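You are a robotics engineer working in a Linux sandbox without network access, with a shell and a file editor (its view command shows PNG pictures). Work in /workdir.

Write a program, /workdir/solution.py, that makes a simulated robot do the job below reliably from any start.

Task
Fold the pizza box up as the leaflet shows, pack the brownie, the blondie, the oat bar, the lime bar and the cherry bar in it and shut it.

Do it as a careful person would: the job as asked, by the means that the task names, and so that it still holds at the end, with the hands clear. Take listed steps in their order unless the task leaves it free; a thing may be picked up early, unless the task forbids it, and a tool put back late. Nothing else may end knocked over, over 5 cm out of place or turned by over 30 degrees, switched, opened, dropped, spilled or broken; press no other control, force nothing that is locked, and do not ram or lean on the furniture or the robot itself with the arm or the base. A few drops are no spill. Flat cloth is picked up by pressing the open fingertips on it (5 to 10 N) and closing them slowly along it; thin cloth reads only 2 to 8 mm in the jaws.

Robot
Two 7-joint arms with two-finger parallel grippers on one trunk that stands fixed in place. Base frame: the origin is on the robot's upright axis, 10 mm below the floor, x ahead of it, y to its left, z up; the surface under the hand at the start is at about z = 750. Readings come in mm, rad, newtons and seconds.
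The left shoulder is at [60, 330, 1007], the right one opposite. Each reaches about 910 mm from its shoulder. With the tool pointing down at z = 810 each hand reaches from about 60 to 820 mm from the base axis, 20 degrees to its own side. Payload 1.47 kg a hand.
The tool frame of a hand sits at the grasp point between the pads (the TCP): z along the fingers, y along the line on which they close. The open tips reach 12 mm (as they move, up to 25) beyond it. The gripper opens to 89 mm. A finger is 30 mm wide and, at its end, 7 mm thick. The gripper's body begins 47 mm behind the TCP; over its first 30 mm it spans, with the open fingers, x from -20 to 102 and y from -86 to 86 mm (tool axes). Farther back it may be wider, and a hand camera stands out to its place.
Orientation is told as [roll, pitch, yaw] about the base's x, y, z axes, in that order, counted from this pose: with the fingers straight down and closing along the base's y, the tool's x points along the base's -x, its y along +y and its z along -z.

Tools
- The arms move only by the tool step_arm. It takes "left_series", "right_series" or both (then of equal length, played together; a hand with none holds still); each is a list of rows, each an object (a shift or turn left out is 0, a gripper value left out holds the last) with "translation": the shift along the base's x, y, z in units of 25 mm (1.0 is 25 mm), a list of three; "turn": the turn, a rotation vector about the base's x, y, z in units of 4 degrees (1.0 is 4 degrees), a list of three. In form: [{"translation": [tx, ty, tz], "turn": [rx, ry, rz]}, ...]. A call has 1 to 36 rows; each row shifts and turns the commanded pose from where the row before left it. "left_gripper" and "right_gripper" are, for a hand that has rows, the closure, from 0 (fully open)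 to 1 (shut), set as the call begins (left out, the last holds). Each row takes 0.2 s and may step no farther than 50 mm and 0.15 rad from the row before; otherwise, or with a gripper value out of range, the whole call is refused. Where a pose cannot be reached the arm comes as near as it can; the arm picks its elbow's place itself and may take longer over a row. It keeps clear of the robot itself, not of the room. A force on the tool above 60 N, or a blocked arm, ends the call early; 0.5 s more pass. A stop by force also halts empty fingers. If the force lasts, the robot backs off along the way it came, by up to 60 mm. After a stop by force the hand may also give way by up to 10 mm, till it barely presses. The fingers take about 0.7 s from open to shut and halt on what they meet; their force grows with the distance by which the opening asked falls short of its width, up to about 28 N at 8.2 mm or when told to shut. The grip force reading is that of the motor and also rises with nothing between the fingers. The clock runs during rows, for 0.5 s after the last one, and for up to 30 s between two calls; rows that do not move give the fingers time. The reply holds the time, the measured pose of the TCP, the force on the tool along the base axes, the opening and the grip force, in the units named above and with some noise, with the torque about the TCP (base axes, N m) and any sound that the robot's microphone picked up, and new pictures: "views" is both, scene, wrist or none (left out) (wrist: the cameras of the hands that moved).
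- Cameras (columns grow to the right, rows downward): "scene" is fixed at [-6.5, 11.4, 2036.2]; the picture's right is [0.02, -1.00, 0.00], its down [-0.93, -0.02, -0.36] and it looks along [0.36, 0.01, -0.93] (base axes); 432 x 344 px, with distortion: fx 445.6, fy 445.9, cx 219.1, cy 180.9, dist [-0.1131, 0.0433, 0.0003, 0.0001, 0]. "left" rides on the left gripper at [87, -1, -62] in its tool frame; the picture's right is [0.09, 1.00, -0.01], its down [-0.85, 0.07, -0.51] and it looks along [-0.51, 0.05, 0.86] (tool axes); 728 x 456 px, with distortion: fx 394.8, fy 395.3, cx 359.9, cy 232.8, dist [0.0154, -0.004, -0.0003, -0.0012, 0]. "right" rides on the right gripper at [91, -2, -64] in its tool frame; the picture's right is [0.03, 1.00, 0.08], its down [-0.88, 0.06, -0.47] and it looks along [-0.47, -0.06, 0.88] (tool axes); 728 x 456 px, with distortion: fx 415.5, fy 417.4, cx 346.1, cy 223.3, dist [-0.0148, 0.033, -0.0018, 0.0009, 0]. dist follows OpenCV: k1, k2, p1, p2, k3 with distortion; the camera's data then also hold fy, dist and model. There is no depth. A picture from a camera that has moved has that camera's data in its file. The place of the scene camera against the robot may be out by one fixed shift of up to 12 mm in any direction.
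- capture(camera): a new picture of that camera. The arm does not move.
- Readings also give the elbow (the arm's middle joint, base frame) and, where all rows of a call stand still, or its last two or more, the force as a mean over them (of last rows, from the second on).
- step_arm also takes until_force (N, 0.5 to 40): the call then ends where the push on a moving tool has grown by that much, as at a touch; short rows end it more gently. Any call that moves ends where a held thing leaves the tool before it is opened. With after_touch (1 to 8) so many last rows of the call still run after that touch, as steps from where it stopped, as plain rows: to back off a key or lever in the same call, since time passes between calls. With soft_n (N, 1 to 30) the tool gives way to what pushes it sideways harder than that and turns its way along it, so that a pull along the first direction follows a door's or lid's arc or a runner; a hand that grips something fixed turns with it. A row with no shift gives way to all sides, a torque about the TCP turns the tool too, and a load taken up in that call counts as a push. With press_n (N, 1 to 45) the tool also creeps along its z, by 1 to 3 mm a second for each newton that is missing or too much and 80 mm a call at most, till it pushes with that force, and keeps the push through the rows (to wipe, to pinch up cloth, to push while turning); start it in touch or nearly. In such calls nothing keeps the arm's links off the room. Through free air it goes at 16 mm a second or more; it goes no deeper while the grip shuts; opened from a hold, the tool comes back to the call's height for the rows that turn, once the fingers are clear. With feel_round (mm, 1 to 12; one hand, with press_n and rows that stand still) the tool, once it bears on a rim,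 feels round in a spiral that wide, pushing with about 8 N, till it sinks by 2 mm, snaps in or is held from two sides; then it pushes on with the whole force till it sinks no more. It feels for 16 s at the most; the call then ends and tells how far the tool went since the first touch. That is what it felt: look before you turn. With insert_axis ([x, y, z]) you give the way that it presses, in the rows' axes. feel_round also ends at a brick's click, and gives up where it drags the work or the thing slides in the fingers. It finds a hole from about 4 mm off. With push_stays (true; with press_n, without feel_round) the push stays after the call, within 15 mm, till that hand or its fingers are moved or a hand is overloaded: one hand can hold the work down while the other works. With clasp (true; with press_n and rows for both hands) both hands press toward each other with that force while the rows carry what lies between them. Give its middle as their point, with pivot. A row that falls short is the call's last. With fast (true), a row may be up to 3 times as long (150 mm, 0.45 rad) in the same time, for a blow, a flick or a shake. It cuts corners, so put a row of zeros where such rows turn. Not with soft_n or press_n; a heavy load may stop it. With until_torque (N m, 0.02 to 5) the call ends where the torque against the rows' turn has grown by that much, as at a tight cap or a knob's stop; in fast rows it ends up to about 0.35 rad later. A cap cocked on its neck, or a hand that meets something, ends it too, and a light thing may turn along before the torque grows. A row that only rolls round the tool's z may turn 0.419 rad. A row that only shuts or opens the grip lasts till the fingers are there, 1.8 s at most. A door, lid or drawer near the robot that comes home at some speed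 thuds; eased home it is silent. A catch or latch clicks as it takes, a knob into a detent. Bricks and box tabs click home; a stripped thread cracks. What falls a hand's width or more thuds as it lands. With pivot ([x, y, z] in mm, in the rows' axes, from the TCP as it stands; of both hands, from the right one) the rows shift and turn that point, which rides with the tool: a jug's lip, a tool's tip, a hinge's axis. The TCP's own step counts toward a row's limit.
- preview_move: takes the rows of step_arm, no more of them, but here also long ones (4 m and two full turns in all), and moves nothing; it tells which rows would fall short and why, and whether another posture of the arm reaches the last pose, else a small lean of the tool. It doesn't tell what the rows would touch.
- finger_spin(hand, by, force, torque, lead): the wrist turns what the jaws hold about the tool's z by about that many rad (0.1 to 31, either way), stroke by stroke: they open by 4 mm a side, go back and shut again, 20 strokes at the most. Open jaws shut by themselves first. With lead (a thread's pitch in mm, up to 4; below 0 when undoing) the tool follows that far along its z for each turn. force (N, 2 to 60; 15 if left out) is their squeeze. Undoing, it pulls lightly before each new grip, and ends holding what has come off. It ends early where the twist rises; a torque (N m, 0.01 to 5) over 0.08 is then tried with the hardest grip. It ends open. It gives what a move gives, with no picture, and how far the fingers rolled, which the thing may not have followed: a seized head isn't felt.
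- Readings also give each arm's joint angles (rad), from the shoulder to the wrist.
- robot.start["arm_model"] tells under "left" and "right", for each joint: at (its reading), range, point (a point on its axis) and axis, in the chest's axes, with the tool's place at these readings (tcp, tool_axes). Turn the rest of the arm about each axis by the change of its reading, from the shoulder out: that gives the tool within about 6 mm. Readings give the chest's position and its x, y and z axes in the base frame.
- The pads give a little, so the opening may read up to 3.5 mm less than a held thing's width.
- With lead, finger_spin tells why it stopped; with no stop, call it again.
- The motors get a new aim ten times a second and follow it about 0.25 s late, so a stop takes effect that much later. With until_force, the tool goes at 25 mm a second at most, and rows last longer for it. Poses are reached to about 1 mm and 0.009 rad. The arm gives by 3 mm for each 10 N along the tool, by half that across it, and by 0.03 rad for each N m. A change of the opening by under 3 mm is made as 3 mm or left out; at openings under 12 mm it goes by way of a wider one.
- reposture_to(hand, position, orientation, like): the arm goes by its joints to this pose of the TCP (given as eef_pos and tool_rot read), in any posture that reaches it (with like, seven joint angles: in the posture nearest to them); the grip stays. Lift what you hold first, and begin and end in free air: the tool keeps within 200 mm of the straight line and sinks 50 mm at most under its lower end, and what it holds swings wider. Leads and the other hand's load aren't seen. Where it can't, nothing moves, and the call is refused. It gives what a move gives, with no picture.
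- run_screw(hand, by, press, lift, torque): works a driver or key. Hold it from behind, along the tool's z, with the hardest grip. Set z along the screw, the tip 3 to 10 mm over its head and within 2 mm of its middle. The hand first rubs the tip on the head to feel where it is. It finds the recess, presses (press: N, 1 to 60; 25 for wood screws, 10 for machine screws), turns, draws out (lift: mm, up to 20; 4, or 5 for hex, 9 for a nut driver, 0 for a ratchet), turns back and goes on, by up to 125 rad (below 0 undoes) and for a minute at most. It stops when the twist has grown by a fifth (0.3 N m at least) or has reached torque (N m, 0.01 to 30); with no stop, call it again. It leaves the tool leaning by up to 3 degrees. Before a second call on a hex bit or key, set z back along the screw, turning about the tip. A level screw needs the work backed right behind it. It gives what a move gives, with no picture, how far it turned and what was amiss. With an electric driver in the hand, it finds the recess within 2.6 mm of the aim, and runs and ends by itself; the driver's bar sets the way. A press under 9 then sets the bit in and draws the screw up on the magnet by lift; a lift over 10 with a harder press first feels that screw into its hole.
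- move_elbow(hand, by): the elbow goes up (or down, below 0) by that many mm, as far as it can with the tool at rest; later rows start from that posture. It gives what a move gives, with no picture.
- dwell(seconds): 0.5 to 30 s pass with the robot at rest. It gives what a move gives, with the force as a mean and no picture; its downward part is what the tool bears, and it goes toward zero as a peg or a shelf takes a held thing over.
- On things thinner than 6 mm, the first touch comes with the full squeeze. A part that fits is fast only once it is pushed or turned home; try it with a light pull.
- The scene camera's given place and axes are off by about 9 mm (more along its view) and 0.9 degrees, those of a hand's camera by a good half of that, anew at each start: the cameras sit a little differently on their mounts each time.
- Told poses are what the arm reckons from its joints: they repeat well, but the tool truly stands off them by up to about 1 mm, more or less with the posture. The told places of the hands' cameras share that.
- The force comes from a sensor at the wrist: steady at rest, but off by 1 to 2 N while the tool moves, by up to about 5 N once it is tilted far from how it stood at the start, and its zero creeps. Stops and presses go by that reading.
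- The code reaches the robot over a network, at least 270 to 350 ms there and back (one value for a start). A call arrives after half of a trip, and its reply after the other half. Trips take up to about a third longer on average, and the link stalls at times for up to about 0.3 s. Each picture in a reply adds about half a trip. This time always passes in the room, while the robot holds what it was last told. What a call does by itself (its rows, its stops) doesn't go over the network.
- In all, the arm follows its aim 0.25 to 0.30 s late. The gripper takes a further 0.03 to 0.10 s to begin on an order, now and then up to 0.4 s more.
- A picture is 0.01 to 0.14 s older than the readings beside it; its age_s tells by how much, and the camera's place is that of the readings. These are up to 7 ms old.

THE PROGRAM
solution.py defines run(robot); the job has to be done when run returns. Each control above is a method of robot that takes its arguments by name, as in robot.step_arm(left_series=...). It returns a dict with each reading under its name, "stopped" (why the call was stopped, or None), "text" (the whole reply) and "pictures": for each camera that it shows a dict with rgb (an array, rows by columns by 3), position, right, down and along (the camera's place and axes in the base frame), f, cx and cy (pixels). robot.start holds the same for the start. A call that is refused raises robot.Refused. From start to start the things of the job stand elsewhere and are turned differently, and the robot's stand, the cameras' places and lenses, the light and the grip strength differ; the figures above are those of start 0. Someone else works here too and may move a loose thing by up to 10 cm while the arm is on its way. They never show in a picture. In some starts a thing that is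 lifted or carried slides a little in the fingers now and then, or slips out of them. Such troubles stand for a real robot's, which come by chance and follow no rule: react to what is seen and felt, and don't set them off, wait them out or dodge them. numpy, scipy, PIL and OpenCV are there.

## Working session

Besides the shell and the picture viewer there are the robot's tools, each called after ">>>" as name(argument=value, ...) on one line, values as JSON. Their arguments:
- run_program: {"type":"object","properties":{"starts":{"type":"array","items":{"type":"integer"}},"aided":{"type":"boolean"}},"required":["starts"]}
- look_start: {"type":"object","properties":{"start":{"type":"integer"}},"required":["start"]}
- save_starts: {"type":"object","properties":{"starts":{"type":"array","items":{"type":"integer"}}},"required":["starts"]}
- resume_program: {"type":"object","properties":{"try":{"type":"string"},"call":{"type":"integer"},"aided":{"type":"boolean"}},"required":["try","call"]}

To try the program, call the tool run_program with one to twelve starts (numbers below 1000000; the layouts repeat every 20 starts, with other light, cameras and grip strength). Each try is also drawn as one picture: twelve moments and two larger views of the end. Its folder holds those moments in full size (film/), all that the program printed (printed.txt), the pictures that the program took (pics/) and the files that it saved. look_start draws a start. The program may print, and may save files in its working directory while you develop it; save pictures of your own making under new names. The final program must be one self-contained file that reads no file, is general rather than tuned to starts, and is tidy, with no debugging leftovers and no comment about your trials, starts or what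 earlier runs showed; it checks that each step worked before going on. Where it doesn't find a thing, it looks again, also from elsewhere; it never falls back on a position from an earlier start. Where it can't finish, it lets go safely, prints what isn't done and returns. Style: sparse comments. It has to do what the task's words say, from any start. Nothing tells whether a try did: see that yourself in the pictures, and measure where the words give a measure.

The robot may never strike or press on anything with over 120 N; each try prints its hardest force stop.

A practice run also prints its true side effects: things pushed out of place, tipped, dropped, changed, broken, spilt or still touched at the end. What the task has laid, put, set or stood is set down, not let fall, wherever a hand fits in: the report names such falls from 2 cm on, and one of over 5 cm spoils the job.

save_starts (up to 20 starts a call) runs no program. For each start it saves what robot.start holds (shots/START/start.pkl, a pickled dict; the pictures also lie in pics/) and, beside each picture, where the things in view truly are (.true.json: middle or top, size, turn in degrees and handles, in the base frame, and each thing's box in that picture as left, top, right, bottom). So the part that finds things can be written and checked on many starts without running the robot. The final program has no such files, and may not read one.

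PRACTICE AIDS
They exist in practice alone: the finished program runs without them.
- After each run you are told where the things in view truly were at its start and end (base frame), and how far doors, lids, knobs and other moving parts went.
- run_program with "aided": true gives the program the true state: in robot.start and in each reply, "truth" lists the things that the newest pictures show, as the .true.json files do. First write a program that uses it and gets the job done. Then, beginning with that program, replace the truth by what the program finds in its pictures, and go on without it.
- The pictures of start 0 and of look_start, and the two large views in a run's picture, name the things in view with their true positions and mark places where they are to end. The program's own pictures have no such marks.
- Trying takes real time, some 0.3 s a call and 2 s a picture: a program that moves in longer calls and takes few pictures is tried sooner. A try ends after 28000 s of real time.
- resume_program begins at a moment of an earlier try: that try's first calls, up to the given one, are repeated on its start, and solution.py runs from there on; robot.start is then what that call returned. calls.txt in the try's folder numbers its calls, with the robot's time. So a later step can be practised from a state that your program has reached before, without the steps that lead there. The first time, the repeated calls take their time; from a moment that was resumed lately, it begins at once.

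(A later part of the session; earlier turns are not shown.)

```bash
cd /workdir && cat dev/pack.py dev/bars.py dev/see.py dev/spot.py
```

```text
BARS = 5
SLOTS = ((31, 1), (31, -52), (31, 54), (-31, -30), (-31, 34))


def hand_points(opening):
    """Corners of the fingers, the gripper's body and its camera, in tool axes."""
    tip, half = tip_reach(opening), opening / 2
    parts = [(x, half + out, tip - back) for x in (-15, 0, 15) for out, back in ((0, 0), (7, 0), (9, 15), (16, 22), (22, 40))]
    parts += [(x, half + 42, -47) for x in (-20, 20)] + [(x, 25, z) for x, z in ((102, -47), (120, -80), (-45, -110))]
    return np.array([(x, s * y, z) for x, y, z in parts for s in (-1, 1)])


class Grasp:
    """A hold on two sides of a bar; the hand may lean about its closing line, away from its camera."""

    def __init__(self, hand, bar, yaw, lean):
        self.hand, self.bar, self.yaw, self.lean = hand, bar, yaw, lean
        self.opening = bar.size[0] + 14

    def pose(self, place, yaw):
        """The pose that holds the bar level with its foot at place."""
        return Frame(*place, yaw).pose((-4 * sind(self.lean), 0, 4 + 15 * sind(self.lean)), lean=(self.lean, 0),
                                       opening=self.bar.size[0])

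    def above(self, height):
        return self.pose(self.bar.place + (0, 0, height), self.yaw)


class Job(Folding):
    def __init__(self, robot):
        super().__init__(robot)
        self.packed = []

    def parked(self, hand, aside=240):
        return vec(380, aside * SIGN[hand], 1050, 6, 0, 0)

    def loose_bars(self, views):
        table = self.box.origin[2]
        allowed = ((self.slab.distance(TABLE) < 130) & ~covered(self.box, self.folds, 10)
                   & (self.leaflet.local(lifted(TABLE, 0))[..., 0] < -10))
        bars = []
        for spot in bar_spots(views, table + SLAB_HEIGHT, allowed, BARS + 3 - len(self.packed)):
            bar = fit_bar(views, vec(*spot, table + SLAB_HEIGHT * (self.slab.distance(spot) < 3)))
            if bar.quality > 0.5 and all(other.distance(bar.place) > 10 for other in bars):
                bars.append(bar)
        return sorted(bars, key=lambda bar: -bar.quality)[:BARS - len(self.packed)]

    def clearance(self, grasp, bars):
        pose = grasp.above(0)
        points = pose[:3] + hand_points(grasp.opening) @ axes_of(pose).T
        x, y, z = self.box.local(points).T
        rim_height = np.maximum(53, (y - FLOOR_Y) * np.tan(np.radians(self.folds.get('back', 0))) + 50)
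        gaps = [0.5 * z - self.leaflet.local(points)[:, 0] - 8,
                np.max([np.abs(x) - 90, np.abs(y - 110) - 205, z - rim_height], 0) - 3]
        gaps += [np.maximum(bar.distance(points), 3 * (points[:, 2] - bar.place[2] - bar.size[2]))
                 for bar in bars if bar is not grasp.bar]
        return np.min(gaps)

    def choose_grasp(self, bars):
        a, options = self.arms, []
        for bar, (hand, s), quarter, lean in product(bars, SIGN.items(), range(4), (0, 10, 18, 26, 34)):
            azimuth = a.azimuth(hand, bar.place)
            twist = (s * (bar.frame.yaw + 90 * quarter - azimuth)) % 360
            grasp = Grasp(hand, bar, azimuth + s * twist, lean)
            pose = grasp.above(0)
            stretch = np.linalg.norm(pose[:2] - 260 * axes_of(pose)[:2, 2] - a.shoulder(hand))
            if 25 < twist < 325 and stretch < 695:
                gap = self.clearance(grasp, bars)
                options.append((min(gap, 10) - lean / 8 - stretch / 100 - abs(twist - 180) / 300, gap, len(options), grasp))
        if not options or max(options)[1] < -3:
            raise Failure('no bar can be reached')
        return max(options)[3]

    def squeeze(self, grasp):
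        """Shuts the fingers in small steps till they hold the bar lightly."""
        a, opening = self.arms, grasp.bar.size[0] + 0.5
        for _ in range(7):
            force = a.grip(grasp.hand, opening)
            self.note('grip %.1f' % (opening - grasp.bar.size[0]))
            if force > 2.2:
                return
            a.grip(grasp.hand, opening + 4)
            opening -= np.clip((3.3 - force) / 1.6, 0.7, 1.8)
        raise Failure('the fingers found no bar')

    def pack_one(self, grasp):
        a, hand, F = self.arms, grasp.hand, self.box
        idle = HANDS[hand == 'left']
        a.move(idle, self.parked(idle, 390 if idle == 'right' else 340))
        a.move(hand, grasp.pose(F.world((110, np.clip(F.local(grasp.bar.place)[1], -150, 150), 230)), grasp.yaw),
               opening=grasp.opening)
        a.move(hand, grasp.above(150), grasp.above(60))
        bar = fit_bar(self.look(), grasp.bar.place)
        self.note('hover', bar=bar)
        if bar.quality < 0.5 or np.linalg.norm(bar.place - grasp.bar.place) > 6:
            a.move(hand, grasp.above(200))
            return
        grasp.yaw += wrap(bar.frame.yaw - grasp.yaw, 90)
        grasp.bar = bar
        a.move(hand, grasp.above(28))
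        a.settle(hand)
        a.move(hand, grasp.above(0), until_force=4)
        self.squeeze(grasp)
        x, y = SLOTS[len(self.packed)]
        flip = grasp.lean > 5 and y > 10
        yaw = F.yaw + F.mirror * ((270 if flip else 90) if hand == self.rear else (-90 if flip else -270))
        high = F.origin[2] + 66 - bar.place[2]
        a.move(hand, grasp.above(high), grasp.pose(F.world((170, 0, 66)), grasp.yaw), step=20)
        a.move(hand, *[grasp.pose(F.world((x, min(y, 10), 66)), t) for t in np.linspace(grasp.yaw, yaw, 6)],
               grasp.pose(F.world((x, y, 66)), yaw), step=20)
        self.locate('back')
        F = self.box
        a.move(hand, grasp.pose(F.world((x, y, 36)), yaw), step=12)
        a.settle(hand)
        a.move(hand, grasp.pose(F.world((x, y, CARD)), yaw), until_force=7)
        self.note('set')
        a.grip(hand, a.opening(hand) + 8)
        a.move(hand, grasp.pose(F.world((x, y, 40)), yaw), step=10)
        a.move(hand, grasp.pose(F.world((x, y, 130)), yaw))
        self.packed.append(fit_bar(self.look(), F.world((x, y, CARD))))
        self.note('packed', bar=self.packed[-1])
        a.move(hand, grasp.pose(F.world((x, y, 230)), yaw))

    def pack(self, attempt):
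        for _ in range(2 * BARS):
            if len(self.packed) == BARS:
                return
            self.arms.both({hand: self.parked(hand) for hand in HANDS}, openings=dict.fromkeys(HANDS, FULL_OPEN))
            self.pack_one(self.choose_grasp(self.loose_bars(self.look())))
        raise Failure('not all bars could be packed')


SLAB_HEIGHT = 12.0
SQUARE = vec((1, -1), (1, 1), (-1, 1), (-1, -1)) / 2


class Block:
    """An upright cuboid: a bar, or the top of the slab."""

    def __init__(self, x, y, z, yaw, size):
        self.frame, self.size = Frame(x, y, z, yaw), vec(*size)
        self.place, self.quality = self.frame.origin, 0.0

    def footprint(self, margin=0.0):
        return self.frame.world(lifted(SQUARE * (self.size[:2] + 2 * margin), 0))[:, :2]

    def distance(self, points):
        return np.max(np.abs(self.frame.local(lifted(points[..., :2], 0))[..., :2]) - self.size[:2] / 2, -1)

    def silhouette(self, view):
        """Points of the visible outline, as fractions of the size, and the outward normals in the picture."""
        corners = np.vstack([lifted(SQUARE, 0), lifted(SQUARE, 1)])
        uv = view.project(self.frame.world(corners * self.size))
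        hull = cv2.convexHull(np.float32(uv), returnPoints=False)[:, 0]
        points, normals = [np.zeros((0, 3))], [np.zeros((0, 2))]
        for a, b in zip(hull, np.roll(hull, -1)):
            count = int(min(np.linalg.norm(uv[b] - uv[a]) / view.scale(self.place) / 4, 60))
            points.append(np.linspace(corners[a], corners[b], count + 2)[1:-1])
            normals.append(np.tile(unit((uv[b] - uv[a])[::-1] * (1, -1)), (count, 1)))
        points, normals = np.vstack(points), np.vstack(normals)
        seen = view.shows(self.frame.world(points * self.size))
        return points[seen], normals[seen]


def fit_block(views, images, make, prior, spread, reach, contrast):
    """Fits the numbers from which make builds a block to the edges in the images."""

    def misses(x):
        block = make(*x)
        return np.concatenate([np.sum((view.project(block.frame.world(points * block.size)) - found) * normals, 1)
                               for view, points, normals, found, _ in marks])

    def residuals(x, scale):
        m = misses(x)
        return np.r_[weight * m / np.hypot(m, scale), (x - prior) / spread]

    x = prior = vec(*prior)
    for span in (reach, reach * 0.7, reach * 0.4, 2.5):
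        block, marks = make(*x), []
        for view, image in zip(views, images):
            points, normals = block.silhouette(view)
            at = block.frame.world(points * block.size)
            marks.append((view, points, normals, *edges(image, view.project(at), normals, np.maximum(3, span * view.scale(at)))))
        weight = np.clip(np.concatenate([m[4] for m in marks]) / contrast - 0.3, 0, 1)
        x = least_squares(residuals, x, args=(span * 0.5,), method='lm', ftol=1e-3).x
    block = make(*x)
    tolerance = np.concatenate([np.full(len(m[1]), max(1.0, 1.3 * m[0].scale(block.place))) for m in marks])
    block.quality = np.sum(weight * (np.abs(misses(x)) < tolerance)) / (len(weight) + 8)
    return block


def fit_bar(views, place):
    def make(x, y, yaw, width, height):
        return Block(x, y, place[2], yaw, (width, width, height))

    images = [cake(view.rgb) for view in views]
    fits = [fit_block(views, images, make, (*place[:2], yaw, 43.5, 22), (40, 40, 90, 2.5, 2.5), 10, 15) for yaw in (0, 30, 60)]
    return max(fits, key=lambda bar: bar.quality)


def bar_spots(views, z, allowed, count):
    """The places that look most like a bar from above."""
    cakes = from_above(views, z + 12, lambda rgb: cake(rgb) / np.percentile(rgb, 90) + 0.5)
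    soft = cv2.blur(cakes, (3, 3))
    ring = [np.roll(soft, (round(9 * cosd(a)), round(9 * sind(a))), (0, 1)) for a in range(0, 360, 20)]
    score = (cv2.blur(cakes, (9, 9)) - np.percentile(ring, (30, 75), axis=0).mean(0)) * allowed
    spots = []
    while len(spots) < count and score.max() > 0.08:
        spots.append(TABLE.reshape(-1, 2)[score.argmax()])
        score[np.linalg.norm(TABLE - spots[-1], axis=-1) < 38] = 0
    return spots


def find_slab(views, box):
    def make(x, y, yaw, length, width):
        return Block(x, y, z, yaw, (width, length, 0))

    z = box.origin[2] + SLAB_HEIGHT
    rough = search(views, z, lambda rgb: 5 * light(rgb), [SQUARE * (74, 420)], blur=1.0,
                   allowed=TABLE[..., 0] > box.origin[0])
    return fit_block(views, [light(view.rgb) for view in views], make, (*rough.origin[:2], rough.yaw, 420, 74),
                     (30, 30, 10, 30, 3), 30, 0.1)


CELL = 4.0
TABLE = np.stack(np.meshgrid(np.arange(100, 950, CELL), np.arange(-800, 800, CELL), indexing='ij'), -1)


def from_above(views, z, measure):
    """The mean over the views of measure(colours), taken on the table's cells at height z."""
    points, total, count = lifted(TABLE, z), 0.0, 0
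    for view in views:
        seen = view.shows(points)
        total, count = total + measure(sample(view.rgb, view.project(points))) * seen, count + seen
    return np.float32(total / np.maximum(count, 1))


def slopes(image, blur):
    return np.array(np.gradient(cv2.GaussianBlur(image, (0, 0), blur))) * 2.5 * blur


def stamp(polygons, frame, size=231):
    """Polygons of a frame, drawn about its origin in cells of the table."""
    image = np.zeros((size, size), np.float32)
    for polygon in polygons:
        cells = np.asarray(polygon)[:, :2] @ frame.axes[:2, :2].T / CELL + size // 2
        cv2.fillPoly(image, [np.int32(cells[:, ::-1] * 8)], 1.0, shift=3)
    return image


def search(views, z, feature, polygons, mirror=1, blur=1.5, allowed=True):
    """The frame in which the polygons' joint outline lies best on steps of the feature."""
    field = from_above(views, z, lambda rgb: np.tanh(slopes(feature(rgb), 1.0)))
    options = []
    for yaw in np.arange(-90, 90, 2.0):
        kernel = slopes(stamp(polygons, Frame(0, 0, 0, yaw, mirror)), blur)
        score = allowed * sum(cv2.filter2D(f, -1, k, borderType=cv2.BORDER_CONSTANT) for f, k in zip(field, kernel))
        options.append((score.max(), *TABLE.reshape(-1, 2)[score.argmax()], z, yaw))
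    return Frame(*max(options)[1:], mirror)


def box_polygons(folds):
    return [lifted(panel[3], CARD) @ spin.T + shift for spin, shift, panel in zip(*folded(*folds.items()), PANELS.values())]


def guess_box(views, z, mirror, folds):
    polygons = box_polygons(folds)
    frame = search(views, z + np.median(np.vstack(polygons)[:, 2]), lambda rgb: 6 * tint(rgb), polygons, mirror, 2.5)
    frame.origin[2] = z
    return frame


def fit_box(views, frame, folds, free=(), reach=12.0, mounts=None, level=False, fixed=False):
    """Fits the box's place and its free fold angles to the views; also the cameras' mounts and the table's level, if
    asked. Returns the frame, the folds and the outlines, with the points marked that lie on an edge."""
    cameras = sorted(mounts or ())

    def unpack(x):
        for i, camera in enumerate(cameras):
            mounts[camera] = x[4 + len(free) + 6 * i:][:6]
        for view in views if mounts else ():
            view.correct(mounts[view.camera])
        return Frame(*x[:4], frame.mirror), {**folds, **dict(zip(free, x[4:]))}

    def residuals(x, scale):
        state = unpack(x)
        misses = np.concatenate([o.misses(*state)[o.sharp] for o in outlines])
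        return np.r_[misses / np.hypot(misses, scale), (x - prior) / spread]

    prior = np.r_[frame.origin, frame.yaw, [folds.get(name, 0) for name in free], np.zeros(6 * len(cameras))]
    spread = np.r_[100, 100, 40 if level else 0.01, 40, [100] * len(free), [10, 10, 10, 1, 1, 1] * len(cameras)]
    if fixed:
        spread[:4] = 0.01
    x = np.concatenate([prior[:4 + len(free)]] + [mounts[camera] for camera in cameras])
    for span in (reach, reach, reach * 0.6, reach * 0.3, 2.0):
        state = unpack(x)
        outlines = [Outline(view, *state) for view in views]
        for outline in outlines:
            outline.measure(*state, span)
        x = least_squares(residuals, x, args=(span * 0.5,), method='lm', ftol=1e-4).x
    state = unpack(x)
    for outline in outlines:
        outline.matched = outline.sharp & (np.abs(outline.misses(*state)) < 2)
    return *state, outlines


def agreement(outlines):
    return sum(o.matched.sum() for o in outlines) / (sum(len(o.matched) for o in outlines) + 10)


def evidence(views, frame, folds):
    """How many more points of the box's outline lie on an edge than off one."""
    outlines = [Outline(view, frame, folds) for view in views]
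    for outline in outlines:
        outline.measure(frame, folds, 3.0)
    return sum(2 * o.sharp.sum() - len(o.sharp) for o in outlines)


def track_box(views, frame, folds, free=()):
    """Fits the box near frame, or anywhere if it fits badly there. Returns the frame, the folds and the agreement."""
    *near, outlines = fit_box(views, frame, folds, free)
    if agreement(outlines) < 0.62:
        *far, others = fit_box(views, guess_box(views, frame.origin[2], frame.mirror, folds), folds, free, reach=25)
        if agreement(others) > agreement(outlines) + 0.08:
            return *far, agreement(others)
    return *near, agreement(outlines)


def likeliest(views, frame, folds, options):
    """The folds, changed by the option that the views bear out best."""
    def merit(option):
        return evidence(views, frame, {**folds, **option}) - sum(abs(v - folds.get(k, 0)) for k, v in option.items()) / 25

    return {**folds, **max(options, key=merit)}


def rectangle(x0, x1, y0, y1):
    return vec((x0, y0), (x1, y0), (x1, y1), (x0, y1))


def strongest_line(field, nearest, farthest):
    """A frame on the line across the table along which the field is highest."""
    along = vec(0, 1, 0) * np.arange(-550, 450, 10.0)[:, None]
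    lines = [Frame(x, 0, 0, yaw) for x in np.arange(nearest, farthest, CELL) for yaw in np.arange(-16, 16.1, 0.5)]
    cells = (np.array([line.world(along)[:, :2] for line in lines]) - TABLE[0, 0]) / CELL
    return lines[np.argmax(np.nanmean(sample(field, cells[..., ::-1]), 1))]


def near_edge(views, box):
    field = from_above(views, box.origin[2], lambda rgb: np.tanh(np.hypot(slopes(4 * light(rgb), 1.0)[0],
                                                                         slopes(8 * tint(rgb), 1.0)[0])))
    field[covered(box, {}, 12)] = np.nan
    return strongest_line(field, 175, max(200, box.origin[0] - 40))


def leaflet_foot(views, slab):
    field = from_above(views, slab.place[2] - SLAB_HEIGHT, lambda rgb: np.tanh(slopes(4 * light(rgb), 1.0)[0]))
    return strongest_line(field * (slab.frame.local(lifted(TABLE, 0))[..., 0] > 0), slab.place[0], slab.place[0] + 200)


def covered(box, folds, margin):
    """The table's cells under the box."""
    image = np.zeros(TABLE.shape[:2], np.uint8)
    for polygon in box_polygons(folds):
        cv2.fillPoly(image, [np.int32((box.world(polygon)[:, :2] - TABLE[0, 0])[:, ::-1] / CELL + 0.5)], 1)
    return cv2.distanceTransform(1 - image, cv2.DIST_L2, 5) * CELL <= margin


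def clutter(views, box, slab, edge):
    busy = from_above(views, box.origin[2], lambda rgb: np.hypot(*slopes(light(rgb), 0.7)) > 0.16) > 0.45
    busy &= ~covered(box, {}, 16) & (edge.local(lifted(TABLE, 0))[..., 0] > 20) & (slab.distance(TABLE) > 25)
    busy = cv2.morphologyEx(np.uint8(busy), cv2.MORPH_CLOSE, np.ones((9, 9)))
    return np.float32(busy + 4 * (slab.distance(TABLE) < 2))


def work_place(box, edge, busy, shoulders):
    """The nearest frame in which the box leaves the hands room and lies in easy reach of both."""
    room = [rectangle(-150, 150, -160, 310), rectangle(-178, 178, -25, 25), rectangle(-165, 165, 215, 295),
            rectangle(-95, 95, -240, 400), rectangle(-55, 55, -345, 490)]
    options = []
    for yaw in np.r_[np.arange(-16, 17, 2.0), box.yaw]:
        frame = Frame(0, 0, 0, yaw, box.mirror)

        def at(x, y):
            return TABLE + frame.world((x, y, 0))[:2]

        cost = 0.5 * cv2.filter2D(busy, -1, stamp(room, frame, 261), borderType=cv2.BORDER_CONSTANT)
        for x, y in ((-115, -130), (-100, 330)):
            cost += np.maximum(0, -edge.local(lifted(at(x, y), 0))[..., 0]) ** 2 / 10
        for shoulder, x, y in ((0, 0, 185), (0, -145, 240), (0, 135, -100), (1, 155, 0), (1, 145, 275)):
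            cost += np.maximum(0, np.linalg.norm(at(x, y) - shoulders[shoulder], axis=-1) - 630) ** 2 / 200
        cost += np.maximum(0, 320 - np.linalg.norm(at(0, 380) - shoulders[1], axis=-1)) ** 2 / 200
        cost += np.maximum(0, np.abs(at(0, 550)[..., 1]) - 505) ** 2 / 350
        cost += ((TABLE[..., 0] - 440) / 50) ** 2 + (yaw / 8) ** 2 + np.linalg.norm(TABLE - box.origin[:2], axis=-1) / 60
        options.append((cost.min(), *TABLE.reshape(-1, 2)[cost.argmin()], box.origin[2], yaw))
    return Frame(*min(options)[1:], box.mirror)
```

```bash
cd /workdir && cat dev/view.py dev/aid.py dev/dbg.py dev/mka.sh dev/res.sh dev/ed.py dev/st.py
```

```text
def tint(rgb):
    return (rgb[..., 0] - rgb[..., 2]) / (rgb[..., 0] + rgb[..., 2] + 20)


def light(rgb):
    return np.log(rgb.mean(-1) + 15)


def cake(rgb):
    """High for all that is dark or has a strong warm colour, low for marble and steel."""
    return rgb[..., :2].max(-1) - 2 * rgb[..., 2]


def sample(image, uv):
    if not uv.size:
        return np.zeros(uv.shape[:-1] + image.shape[2:])
    uv = np.float32(uv)
    return cv2.remap(image, uv[..., 0], uv[..., 1], cv2.INTER_LINEAR, borderMode=cv2.BORDER_REPLICATE)


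def edges(image, uv, normals, reach):
    """Where the image drops most along each normal, within reach pixels, and by how much."""
    steps = np.linspace(-1, 1, 41) * reach[:, None]
    gap = np.maximum(1, reach / 15)[:, None]
    inner, outer = (sample(image, uv[:, None] + normals[:, None] * (steps + d)[..., None]) for d in (-gap, gap))
    best = (np.arange(len(uv)), np.argmax(inner - outer, 1))
    return uv + normals * steps[best][:, None], (inner - outer)[best] * (best[1] % 40 > 0)


def robot_balls(reading, camera):
    """Balls [x, y, z, radius] that cover the arms."""
    balls = []
    for hand in HANDS:
        axes = Rotation.from_euler('xyz', reading[hand + '_tool_rot']).as_matrix() @ DOWN
        opening = reading[hand + '_opening']
        parts = [(0, s * (opening / 2 + out), tip_reach(opening) - back, radius) for s in (-1, 1)
                 for out, back, radius in ((0, 6, 18), (2, 25, 19), (5, 45, 22), (10, 65, 26))]
        if hand != camera:
            parts += [(0, 0, -85, 60), (50, 0, -80, 30), (95, 0, -75, 40), (0, 0, -150, 60), (0, 0, -230, 80)]
        parts = np.array(parts)
        balls += list(np.c_[parts[:, :3] @ axes.T + reading[hand + '_eef_pos'], parts[:, 3]])
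        if camera == 'scene':
            balls += list(np.linspace(balls[-1] + vec(0, 0, 60, 0), vec(*reading[hand + '_elbow'], 80), 6))
    return np.array(balls)


class View:
    def __init__(self, camera, reading, mount):
        self.camera, self.picture = camera, reading['pictures'][camera]
        self.rgb = cv2.GaussianBlur(np.asarray(self.picture['rgb'], np.float32), (0, 0), 0.6)
        self.warmth = self.rgb @ np.float32([1, 0, -0.8])
        self.balls = robot_balls(reading, camera)
        self.correct(mount)

    def correct(self, mount):
        """Applies the shift and turn by which the camera sits off its given place."""
        axes = np.array([self.picture[k] for k in ('right', 'down', 'along')])
        self.position, self.axes = self.picture['position'] + mount[:3] @ axes, turn(mount[3:]) @ axes

    def project(self, points):
        p = self.picture
        d = (points - self.position) @ self.axes.T
        x, y = (np.clip(d[..., i] / np.maximum(d[..., 2], 5), -50, 50) for i in (0, 1))
        k1, k2, p1, p2, k3 = p['dist']
        r = np.minimum(x * x + y * y, 1.5)
        s = 1 + r * (k1 + r * (k2 + r * k3)) + 2 * (p1 * y + p2 * x) * (r < 1.5)
        return np.stack([p['f'] * (x * s + p2 * r) + p['cx'], p['fy'] * (y * s + p1 * r) + p['cy']], -1)

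    def scale(self, points):
        """Pixels per mm."""
        return self.picture['f'] / np.maximum((points - self.position) @ self.axes[2], 5)

    def shows(self, points):
        uv = self.project(points)
        seen = np.all((uv > 4) & (uv < vec(*self.warmth.shape[::-1]) - 5), -1)
        rays, distance = unit(points - self.position), np.linalg.norm(points - self.position, axis=-1)
        for ball in self.balls:
            centre = ball[:3] - self.position
            along = rays @ centre
            seen &= (along < 0) | (along > distance) | (centre @ centre - along ** 2 > ball[3] ** 2)
        return seen


class Outline:
    """The edges of the box that stand against the background in one view."""

    def __init__(self, view, frame, folds, spacing=5.0):
        self.view = view
        self.mask = np.zeros(view.warmth.shape, np.uint8)
        parts = []
        for i, (spin, shift, panel) in enumerate(zip(*folded(*folds.items()), PANELS.values())):
            face = CARD * ((frame.local(view.position) - shift) @ spin[:, 2] > CARD / 2)
            corners = view.project(frame.world(lifted(panel[3], face) @ spin.T + shift))
            cv2.fillPoly(self.mask, [np.int32(corners * 8)], 255, shift=3)
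            points, outward = rim(np.array(panel[3], float), spacing)
            parts.append(np.c_[lifted(points, face), lifted(outward, 0), np.full(len(points), i)])
        parts = np.vstack(parts)
        self.flat, self.panel = parts[:, :3], parts[:, 6].astype(int)
        points = self.points(frame, folds)
        uv = view.project(points)
        out, along = (view.project(self.points(frame, folds, d)) - uv for d in (parts[:, 3:6], np.cross((0, 0, 1), parts[:, 3:6])))
        normals = unit(along[:, ::-1] * (1, -1))
        width = np.sum(out * normals, 1)
        self.normals = normals * np.sign(width)[:, None]
        covered = sample(self.mask, uv[:, None] + self.normals[:, None] * vec(2.5, 4)[:, None]).max(1) > 64
        glare = sample(view.rgb, uv[:, None] - 3 * self.normals[:, None])[:, 0, 2] > 235
        self.keep(view.shows(points) & ~covered & ~glare & (np.abs(width) > 0.15 * view.scale(points)))

    def keep(self, which):
        self.flat, self.panel, self.normals = self.flat[which], self.panel[which], self.normals[which]

    def points(self, frame, folds, off=0.0):
        spins, shifts = folded(*folds.items())
        return frame.world(np.einsum('nij,nj->ni', spins[self.panel], self.flat + off) + shifts[self.panel])

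    def measure(self, frame, folds, reach):
        points = self.points(frame, folds)
        self.found, strength = edges(self.view.warmth, self.view.project(points), self.normals,
                                     np.maximum(2.5, reach * self.view.scale(points)))
        self.sharp = strength > 12

    def misses(self, frame, folds):
        return np.sum((self.view.project(self.points(frame, folds)) - self.found) * self.normals, 1)

import pickle, traceback
REC = []
say = print
LOG = open('log.txt', 'w')
def print(*a, **k): say(*a, **k, file=LOG, flush=True)
def squash(r):
    r = {k: v for k, v in r.items() if k not in ('text', 'arm_model')}
    r['pictures'] = {c: dict(p, rgb=cv2.imencode('.png', p['rgb'])[1]) for c, p in r['pictures'].items()}
    return r

class Dev(Job):
    cheat = True; stage = ''; T = {}; quiet = ()
    def look(self, cameras=None):
        rs = [(c, {**self.arms.last, **self.robot.capture(camera=c)}) for c in cameras or self.cameras]
        self.T = {t['name']: t for c, r in rs for t in r.get('truth') or []}
        REC.append(dict(stage=self.stage, shots=[(c, squash(r)) for c, r in rs], T=self.T, mounts=dict(self.mounts), folds=dict(self.folds),
                        box=self.box and (*self.box.origin, self.box.yaw, self.box.mirror), state=self.state(), time=self.arms.last['time_s']))
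        return [View(c, r, self.mounts[c]) for c, r in rs]
    def state(self):
        f = lambda F: F and (*F.origin, F.yaw, F.mirror)
        b = lambda B: B and (*B.place, B.frame.yaw, tuple(B.size))
        return dict(edge=f(self.edge), leaflet=f(self.leaflet), slab=b(self.slab), packed=[b(x) for x in self.packed], cameras=self.cameras)
    def locate(self, *free, **kw):
        before, folds = self.box, dict(self.folds)
        out = super().locate(*free, **kw)
        REC[-1]['free'] = free
        G = true_frame(self.T, self.box.origin[2])
        print('  L%d t=%.0f ok %.2f' % (len(REC) - 1, self.arms.last['time_s'], agreement(out)), 'moved %.1f' % apart(before, self.box),
              G and 'err %s %.1f' % (G.local(self.box.origin)[:2], self.box.yaw - G.yaw), self.changes())
        self.seen = dict(self.folds)
        if self.cheat:
            self.folds = folds
            if G and apart(G, self.box) > 3: self.box = G
        return out
    def truly(self, *names):
        print('  seen', {n: round(self.seen[n], 1) for n in names})
        return [self.told[dict(back='bw', lid='lid')[n]] for n in names]
    told = {}
    def changes(self):
        now = {s: self.T['pizza box ' + n]['now'] for n, s in SHORT.items() if 'pizza box ' + n in self.T}
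        new = {s: v for s, v in now.items() if abs(v - self.told.get(s, 0)) > 1.5}
        self.told = {**self.told, **new}
        return ' '.join('%s=%.0f' % kv for kv in new.items())
    def note(self, tag, look=False, bar=None):
        a, F = self.arms, self.box
        if look: self.look()
        elif bar is None and not tag.startswith('grip') and 'truth' in self.robot.start: self.T = truth(self.robot, [self.front if tag in ('pried', 'raised', 'over', 'low', 'home', 'latched', 'half', 'in', 'gape 6', 'away') else self.rear])
        if bar is not None:
            T = [t for n, t in self.T.items() if not n.startswith('pizza')]
            t = min(T, key=lambda t: np.linalg.norm(bar.place[:2] - t['centre'][:2])) if T else None
            print(' ', tag, F.local(bar.place), 'q %.2f' % bar.quality, t and (t['name'], bar.place[:2] - t['centre'][:2], round(wrap(bar.frame.yaw - t['yaw'], 90)), bar.size[::2] - t['size'][::2]))
        elif tag.startswith('grip'): print('  ', tag, '%.1f' % max(a.last[h + '_grasp_force'] for h in HANDS), end='')
        else: print(' ', tag, *['%s F%s' % (F.local(a.tip(h)), np.int32(np.round(a.force(h) @ F.axes))) for h in (self.front, self.rear) if F.local(a.tip(h))[2] < 85 or np.linalg.norm(a.force(h)) > 2.5], self.changes(), 'ELBOW %d' % a.last['left_elbow'][1] if a.last['left_elbow'][1] > 360 else '', [l for l in a.last['text'].split('\n') if 'heard' in l] or '')

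def dev_run(job, names):
    try:
        for n in names.split():
            job.stage = n; print(n); getattr(job, n)(0)
            if n in WANT and not WANT[n](job.told): raise Failure('truth says %s failed %s' % (n, job.told))
            if n == 'survey':
                G = true_frame(job.T); print('  err', G.local(job.box.origin), job.cameras, 'slab', job.slab.place, job.slab.size, round(job.slab.quality, 2), 'edge', job.edge.origin[0], job.edge.yaw, 'leaflet', job.leaflet.origin[0], job.leaflet.yaw)
    except Exception as e:
        say('FAILED in', job.stage, repr(e)[:200]); print('FAILED', repr(e)[:300], [(f.name, f.lineno) for f in traceback.extract_tb(e.__traceback__)], [l[:400] for l in job.arms.last['text'].split('\n') if 'reach' in l]); job.note('failed', True)
    pickle.dump(REC, open('rec.pkl', 'wb'))
ALL = 'survey slide_blank fold_sides fold_ears raise_front roll_inner_wall crease_wings crease_back raise_back fold_flap fold_wings pack shut_lid'


def restore(robot, r):
    j = Dev(robot); a = j.arms; s = r['state']
    a.aim = {h: a.aim[h] - a.give(h, a.force(h)) for h in HANDS}
    j.mounts = {c: vec(*m) for c, m in r['mounts'].items()}; j.folds = dict(r['folds']); j.box = Frame(*r['box'])
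    j.front, j.rear = HANDS[::-j.box.mirror]
    j.edge, j.leaflet, j.slab, j.cameras = Frame(*s['edge']), Frame(*s['leaflet']), Block(*s['slab']), s['cameras']
    j.packed = [Block(*b) for b in s['packed']]; j.busy = np.float32(4 * (j.slab.distance(TABLE) < 2))
    return j

WANT = dict(fold_sides=lambda t: min(t.get('Ls', 0), t.get('Rs', 0)) > 75, roll_inner_wall=lambda t: t.get('wt', 0) + t.get('iw', 0) > 170)
WANT.update(fold_flap=lambda t: t.get('fl', 0) > 40, fold_wings=lambda t: min(t.get('Lw', 0), t.get('Rw', 0)) > 80)


np.set_printoptions(precision=1, suppress=True, linewidth=200)
PIV = {'back wall': (0, 91.5), 'front wall': (0, -91.5), 'left side': (-86.5, 0), 'right side': (86.5, 0)}
PIV2 = {'lid': (0, 139.7), 'lid flap': (0, 313), 'left lid wing': (-81.7, 226.5), 'right lid wing': (81.7, 226.5)}
SHORT = {'left side': 'Ls', 'right side': 'Rs', 'left front ear': 'Lfe', 'right front ear': 'Rfe', 'left back ear': 'Lbe', 'right back ear': 'Rbe', 'front wall': 'fw', 'wall top': 'wt',
         'inner wall': 'iw', 'back wall': 'bw', 'lid': 'lid', 'left lid wing': 'Lw', 'right lid wing': 'Rw', 'lid flap': 'fl'}

def truth(robot, cams=('scene',)):
    T = {}
    for c in cams:
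        for t in robot.capture(camera=c).get('truth') or []: T[t['name']] = t
    return T

def angles(T):
    return ' '.join('%s=%.1f' % (s, T['pizza box ' + n]['now']) for n, s in SHORT.items() if 'pizza box ' + n in T and abs(T['pizza box ' + n]['now']) > .7)

def true_frame(T, z=None):
    A = []; B = []
    if 'pizza box' in T: A.append((0, 0)); B.append(T['pizza box']['centre'][:2])
    piv = dict(PIV)
    if abs(T.get('pizza box back wall', {}).get('now', 9)) < 2 and abs(T.get('pizza box lid', {}).get('now', 9)) < 2: piv.update(PIV2)
    for n, q in piv.items():
        if 'pizza box ' + n in T: A.append(q); B.append(T['pizza box ' + n]['pivot'][:2])
    if len(A) < 2: return None
    A = np.array(A, float); B = np.array(B, float)
    a = (A - A.mean(0)) @ [1, 1j]; b = (B - B.mean(0)) @ [1, 1j]
    w = np.angle((b * a.conj()).sum())
    c = B.mean(0) @ [1, 1j] - np.exp(1j * w) * (A.mean(0) @ [1, 1j])
    w = np.degrees(w)
    return Frame(c.real, c.imag, T['pizza box']['foot_top_z'][0] if z is None else z, wrap(w, 180), 1 if abs(w) < 90 else -1)

def preview(a, hand, *poses):
    rows = []; here = a.aim[hand]
    for pose in poses:
        n = int(abs(pose[5] - here[5]) // 90 + 1)
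        for p in [here + (pose - here) * i / n for i in range(1, n + 1)]:
            rows.append({'translation': ((p[:3] - here[:3]) / 25).tolist(), 'turn': (Rotation.from_matrix(axes_of(p) @ axes_of(here).T).as_rotvec(degrees=True) / 4).tolist()}); here = p
    return a.robot.preview_move(**{hand + '_series': rows})

#!/bin/bash
cd /workdir; dev/mk.sh core model view see bars spot scene fold pack dbg aid
#!/bin/bash
# usage: res.sh RUN look first_stage [last_stage]
cd /workdir
(python3 dev/st.py $1 $2; cat <<EOT
def run(robot):
    S = ALL.split()
    dev_run(restore(robot, STATE), ' '.join(S[S.index('$3'):S.index('${4:-shut_lid}') + 1]))
EOT
) | dev/mka.sh
def sub(name, *pairs):
    path = '/workdir/dev/%s.py' % name
    s = open(path).read()
    for a, b in pairs:
        assert s.count(a) == 1, (a, s.count(a))
        s = s.replace(a, b)
    open(path, 'w').write(s)
def between(name, a, b, new):
    path = '/workdir/dev/%s.py' % name
    s = open(path).read()
    i = s.index(a); j = s.index(b, i) if b else len(s)
    open(path, 'w').write(s[:i] + new + s[j:])
# usage: st.py run index -> STATE literal on stdout; the call number of that look on stderr
import sys,pickle,re,numpy as np
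np.set_printoptions(legacy='1.25')
r=pickle.load(open(f'/workdir/runs/{sys.argv[1]}/rec.pkl','rb'))[int(sys.argv[2])]
print('STATE =',repr(dict(state=r['state'],folds=r['folds'],box=r['box'],mounts={c:m.tolist() for c,m in r['mounts'].items()})))
L=open(f'/workdir/runs/{sys.argv[1]}/calls.txt').read().split('\n')
print(r['stage'],r['time'],[l[:70] for l in L if (m:=re.search(r'([\d.]+) ?s',l)) and abs(float(m[1])-r['time'])<1.3],file=sys.stderr)
```

```bash
cd /workdir && cut -c1-200 runs/098_start6/log.txt | sed 's/  */ /g' | tail -50; nproc; free -g | head -2
```

```text
 L1 t=275 ok 0.80 moved 1.0 err [-1.1 1. ] 0.1 Lbe=100 Rbe=96
raise_front
 L2 t=295 ok 0.81 moved 2.2 err [-0.4 -0.1] -0.0 Ls=92 Rs=92
 edge [ 0.5 -207.2 0.3] F[ 1 -4 2] [-1.5 51.8 4.2] F[-3 -1 46] 
 loaded [ 0.3 -207. 0.3] F[ 0 -19 3] [-1.6 51.9 4.1] F[-1 10 45] 
 pry [ 0.6 -188.9 37.3] F[ 0 -11 8] [-1.6 51.9 4.1] F[-1 10 45] wt=15 iw=38 
 released [ 0.1 -212.5 14. ] F[0 0 0] [-1.6 51.8 4.2] F[-2 0 47] wt=3 iw=17 
 pried [ 0.6 -213.8 2.8] F[0 0 0] [-1.6 51.8 4.2] F[-2 0 47] 
 raised [ -0.3 -137.4 71.3] F[ 0 -2 1] [-1.6 51.8 4.2] F[-1 0 46] fw=50 wt=13 iw=33 
roll_inner_wall
 raised [ -0.5 -106.9 40.9] F[ 0 -3 0] [-1.5 51.8 4.2] F[-1 0 46] fw=91 wt=4 iw=18 
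 over [ -1.1 -102.2 63.8] F[ 0 -3 1] [-1.5 51.8 4.2] F[-2 0 46] wt=6 
 over [ -1.3 -93.8 59.8] F[ 0 -7 8] [-1.6 51.9 4.2] F[-1 0 46] Lfe=112 Rfe=111 wt=31 iw=32 
 over [ -1.4 -90.6 54.3] F[ 1 -3 10] [-1.6 51.9 4.2] F[-1 0 46] wt=55 
 over [ -1.4 -88.5 50.3] F[-1 -3 33] [-1.6 51.9 4.2] F[-1 0 46] Rfe=110 wt=86 iw=12 
 over [ -1. -64.1 52. ] F[ 0 -1 5] [-1.6 52. 4.2] F[-1 0 46] Lfe=104 Rfe=103 wt=74 iw=18 
 low [ -0.8 -43.1 2.9] F[0 2 3] [-1.5 52. 4.2] F[-1 0 46] Lfe=90 Rfe=90 fw=88 wt=91 iw=56 
 home [ -1.1 -53.9 4.2] F[ 2 18 -4] [-1.6 51.8 4.2] F[-1 -1 46] wt=90 iw=72 
 home [ -1.1 -55.7 3.9] F[-2 20 3] [-1.6 51.8 4. ] F[-1 -1 46] wt=86 iw=78 
 home [ -1.2 -56.7 4.2] F[-2 24 2] [-1.6 51.8 4. ] F[-1 -2 45] wt=83 iw=82 
 home [ -1. -58.4 3.9] F[-2 27 2] [-1.6 51.8 4.3] F[-1 -3 45] wt=80 iw=88 
 home [ -1. -61. 3.8] F[-2 28 4] [-1.6 51.8 4.3] F[ 0 -3 44] wt=75 iw=96 
 home [ -1.3 -63.1 3.7] F[-2 30 4] [-1.6 51.8 4.2] F[ 0 -4 44] wt=71 iw=102 
 home [ -0.6 -70. 2.6] F[-2 27 3] [-1.6 51.8 4.2] F[ 0 -5 44] fw=90 iw=110 
 L3 t=370 ok 0.54 moved 2.1 err [-2.2 1.5] -0.2 iw=106
 latched [ -0.9 -86.7 50.1] F[ 0 1 28] [-1.8 55.4 4.2] F[ 1 -2 44] wt=90 iw=90 ['heard: click, click']
 L4 t=381 ok 0.57 moved 4.1 err [-2.3 1.4] -0.3 
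crease_wings
 L5 t=396 ok 0.68 moved 2.4 err [-0.8 1.2] 0.1 
 edge [-137.7 240.3 0. ] F[-6 0 3] [136.5 240.5 -0.1] F[7 2 2] 
 loaded [-137.8 240.4 0.1] F[-39 -1 2] [136. 240. 0.1] F[40 2 4] 
 pry [-116.5 240.4 34.4] F[-16 0 22] [124.8 240. 26.3] F[26 2 16] Lw=125 Rw=21 
 released [-141.6 240.2 14.4] F[0 0 0] [142.4 238.9 14. ] F[1 1 0] Lw=68 Rw=19 
crease_back
 L6 t=430 ok 0.55 moved 7.9 err [0.8 1.6] 0.2 
 wing up [ 22.5 -46.2 2.9] F[-2 1 42] lid=23 
raise_back
 L7 t=458 ok 0.60 moved 0.7 err [0.7 1.6] 0.3 bw=5 lid=7
 back [ 22.7 -46.3 2.9] F[-1 1 41] bw=82 lid=27 fl=2 
 lid down [ 22.8 -46.4 2.9] F[-2 1 41] [ 0.4 289.1 34.4] F[1 1 0] lid=6 
fold_flap
 L8 t=492 ok 0.50 moved 7.2 err [-3.9 0.1] -0.6 bw=4
 die [ 0.8 359. 7. ] F[1 1 0] 
 stamped [ -1.3 191.5 4.1] F[-1 1 38] [ 0.5 360.3 6.3] F[1 4 0] lid=4 fl=28 
 flap [ -1.3 191.5 4.1] F[-1 0 38] [ 0.2 325.1 29.4] F[0 4 0] fl=98 
fold_wings
 L9 t=532 ok 0.61 moved 5.0 err [ 3.4 -1.7] 0.3 bw=8 lid=7 fl=54
 flat [-66.2 239.6 4.5] F[-1 -1 9] [ 43.8 239.9 4.1] F[-5 1 44] lid=4 Lw=172 
FAILED Failure('a pose is out of reach') [('dev_run', 1351), ('fold_wings', 1069), ('fold_in', 860), ('press', 810), ('move', 138), ('both', 163), ('play', 134)] ['right hand out of reach, approached 
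 failed [ 43.9 239.8 4.1] F[-5 1 44] Lw=101 
2
               total        used        free      shared  buff/cache   available
Mem:               3           0           3           0           0           3
```

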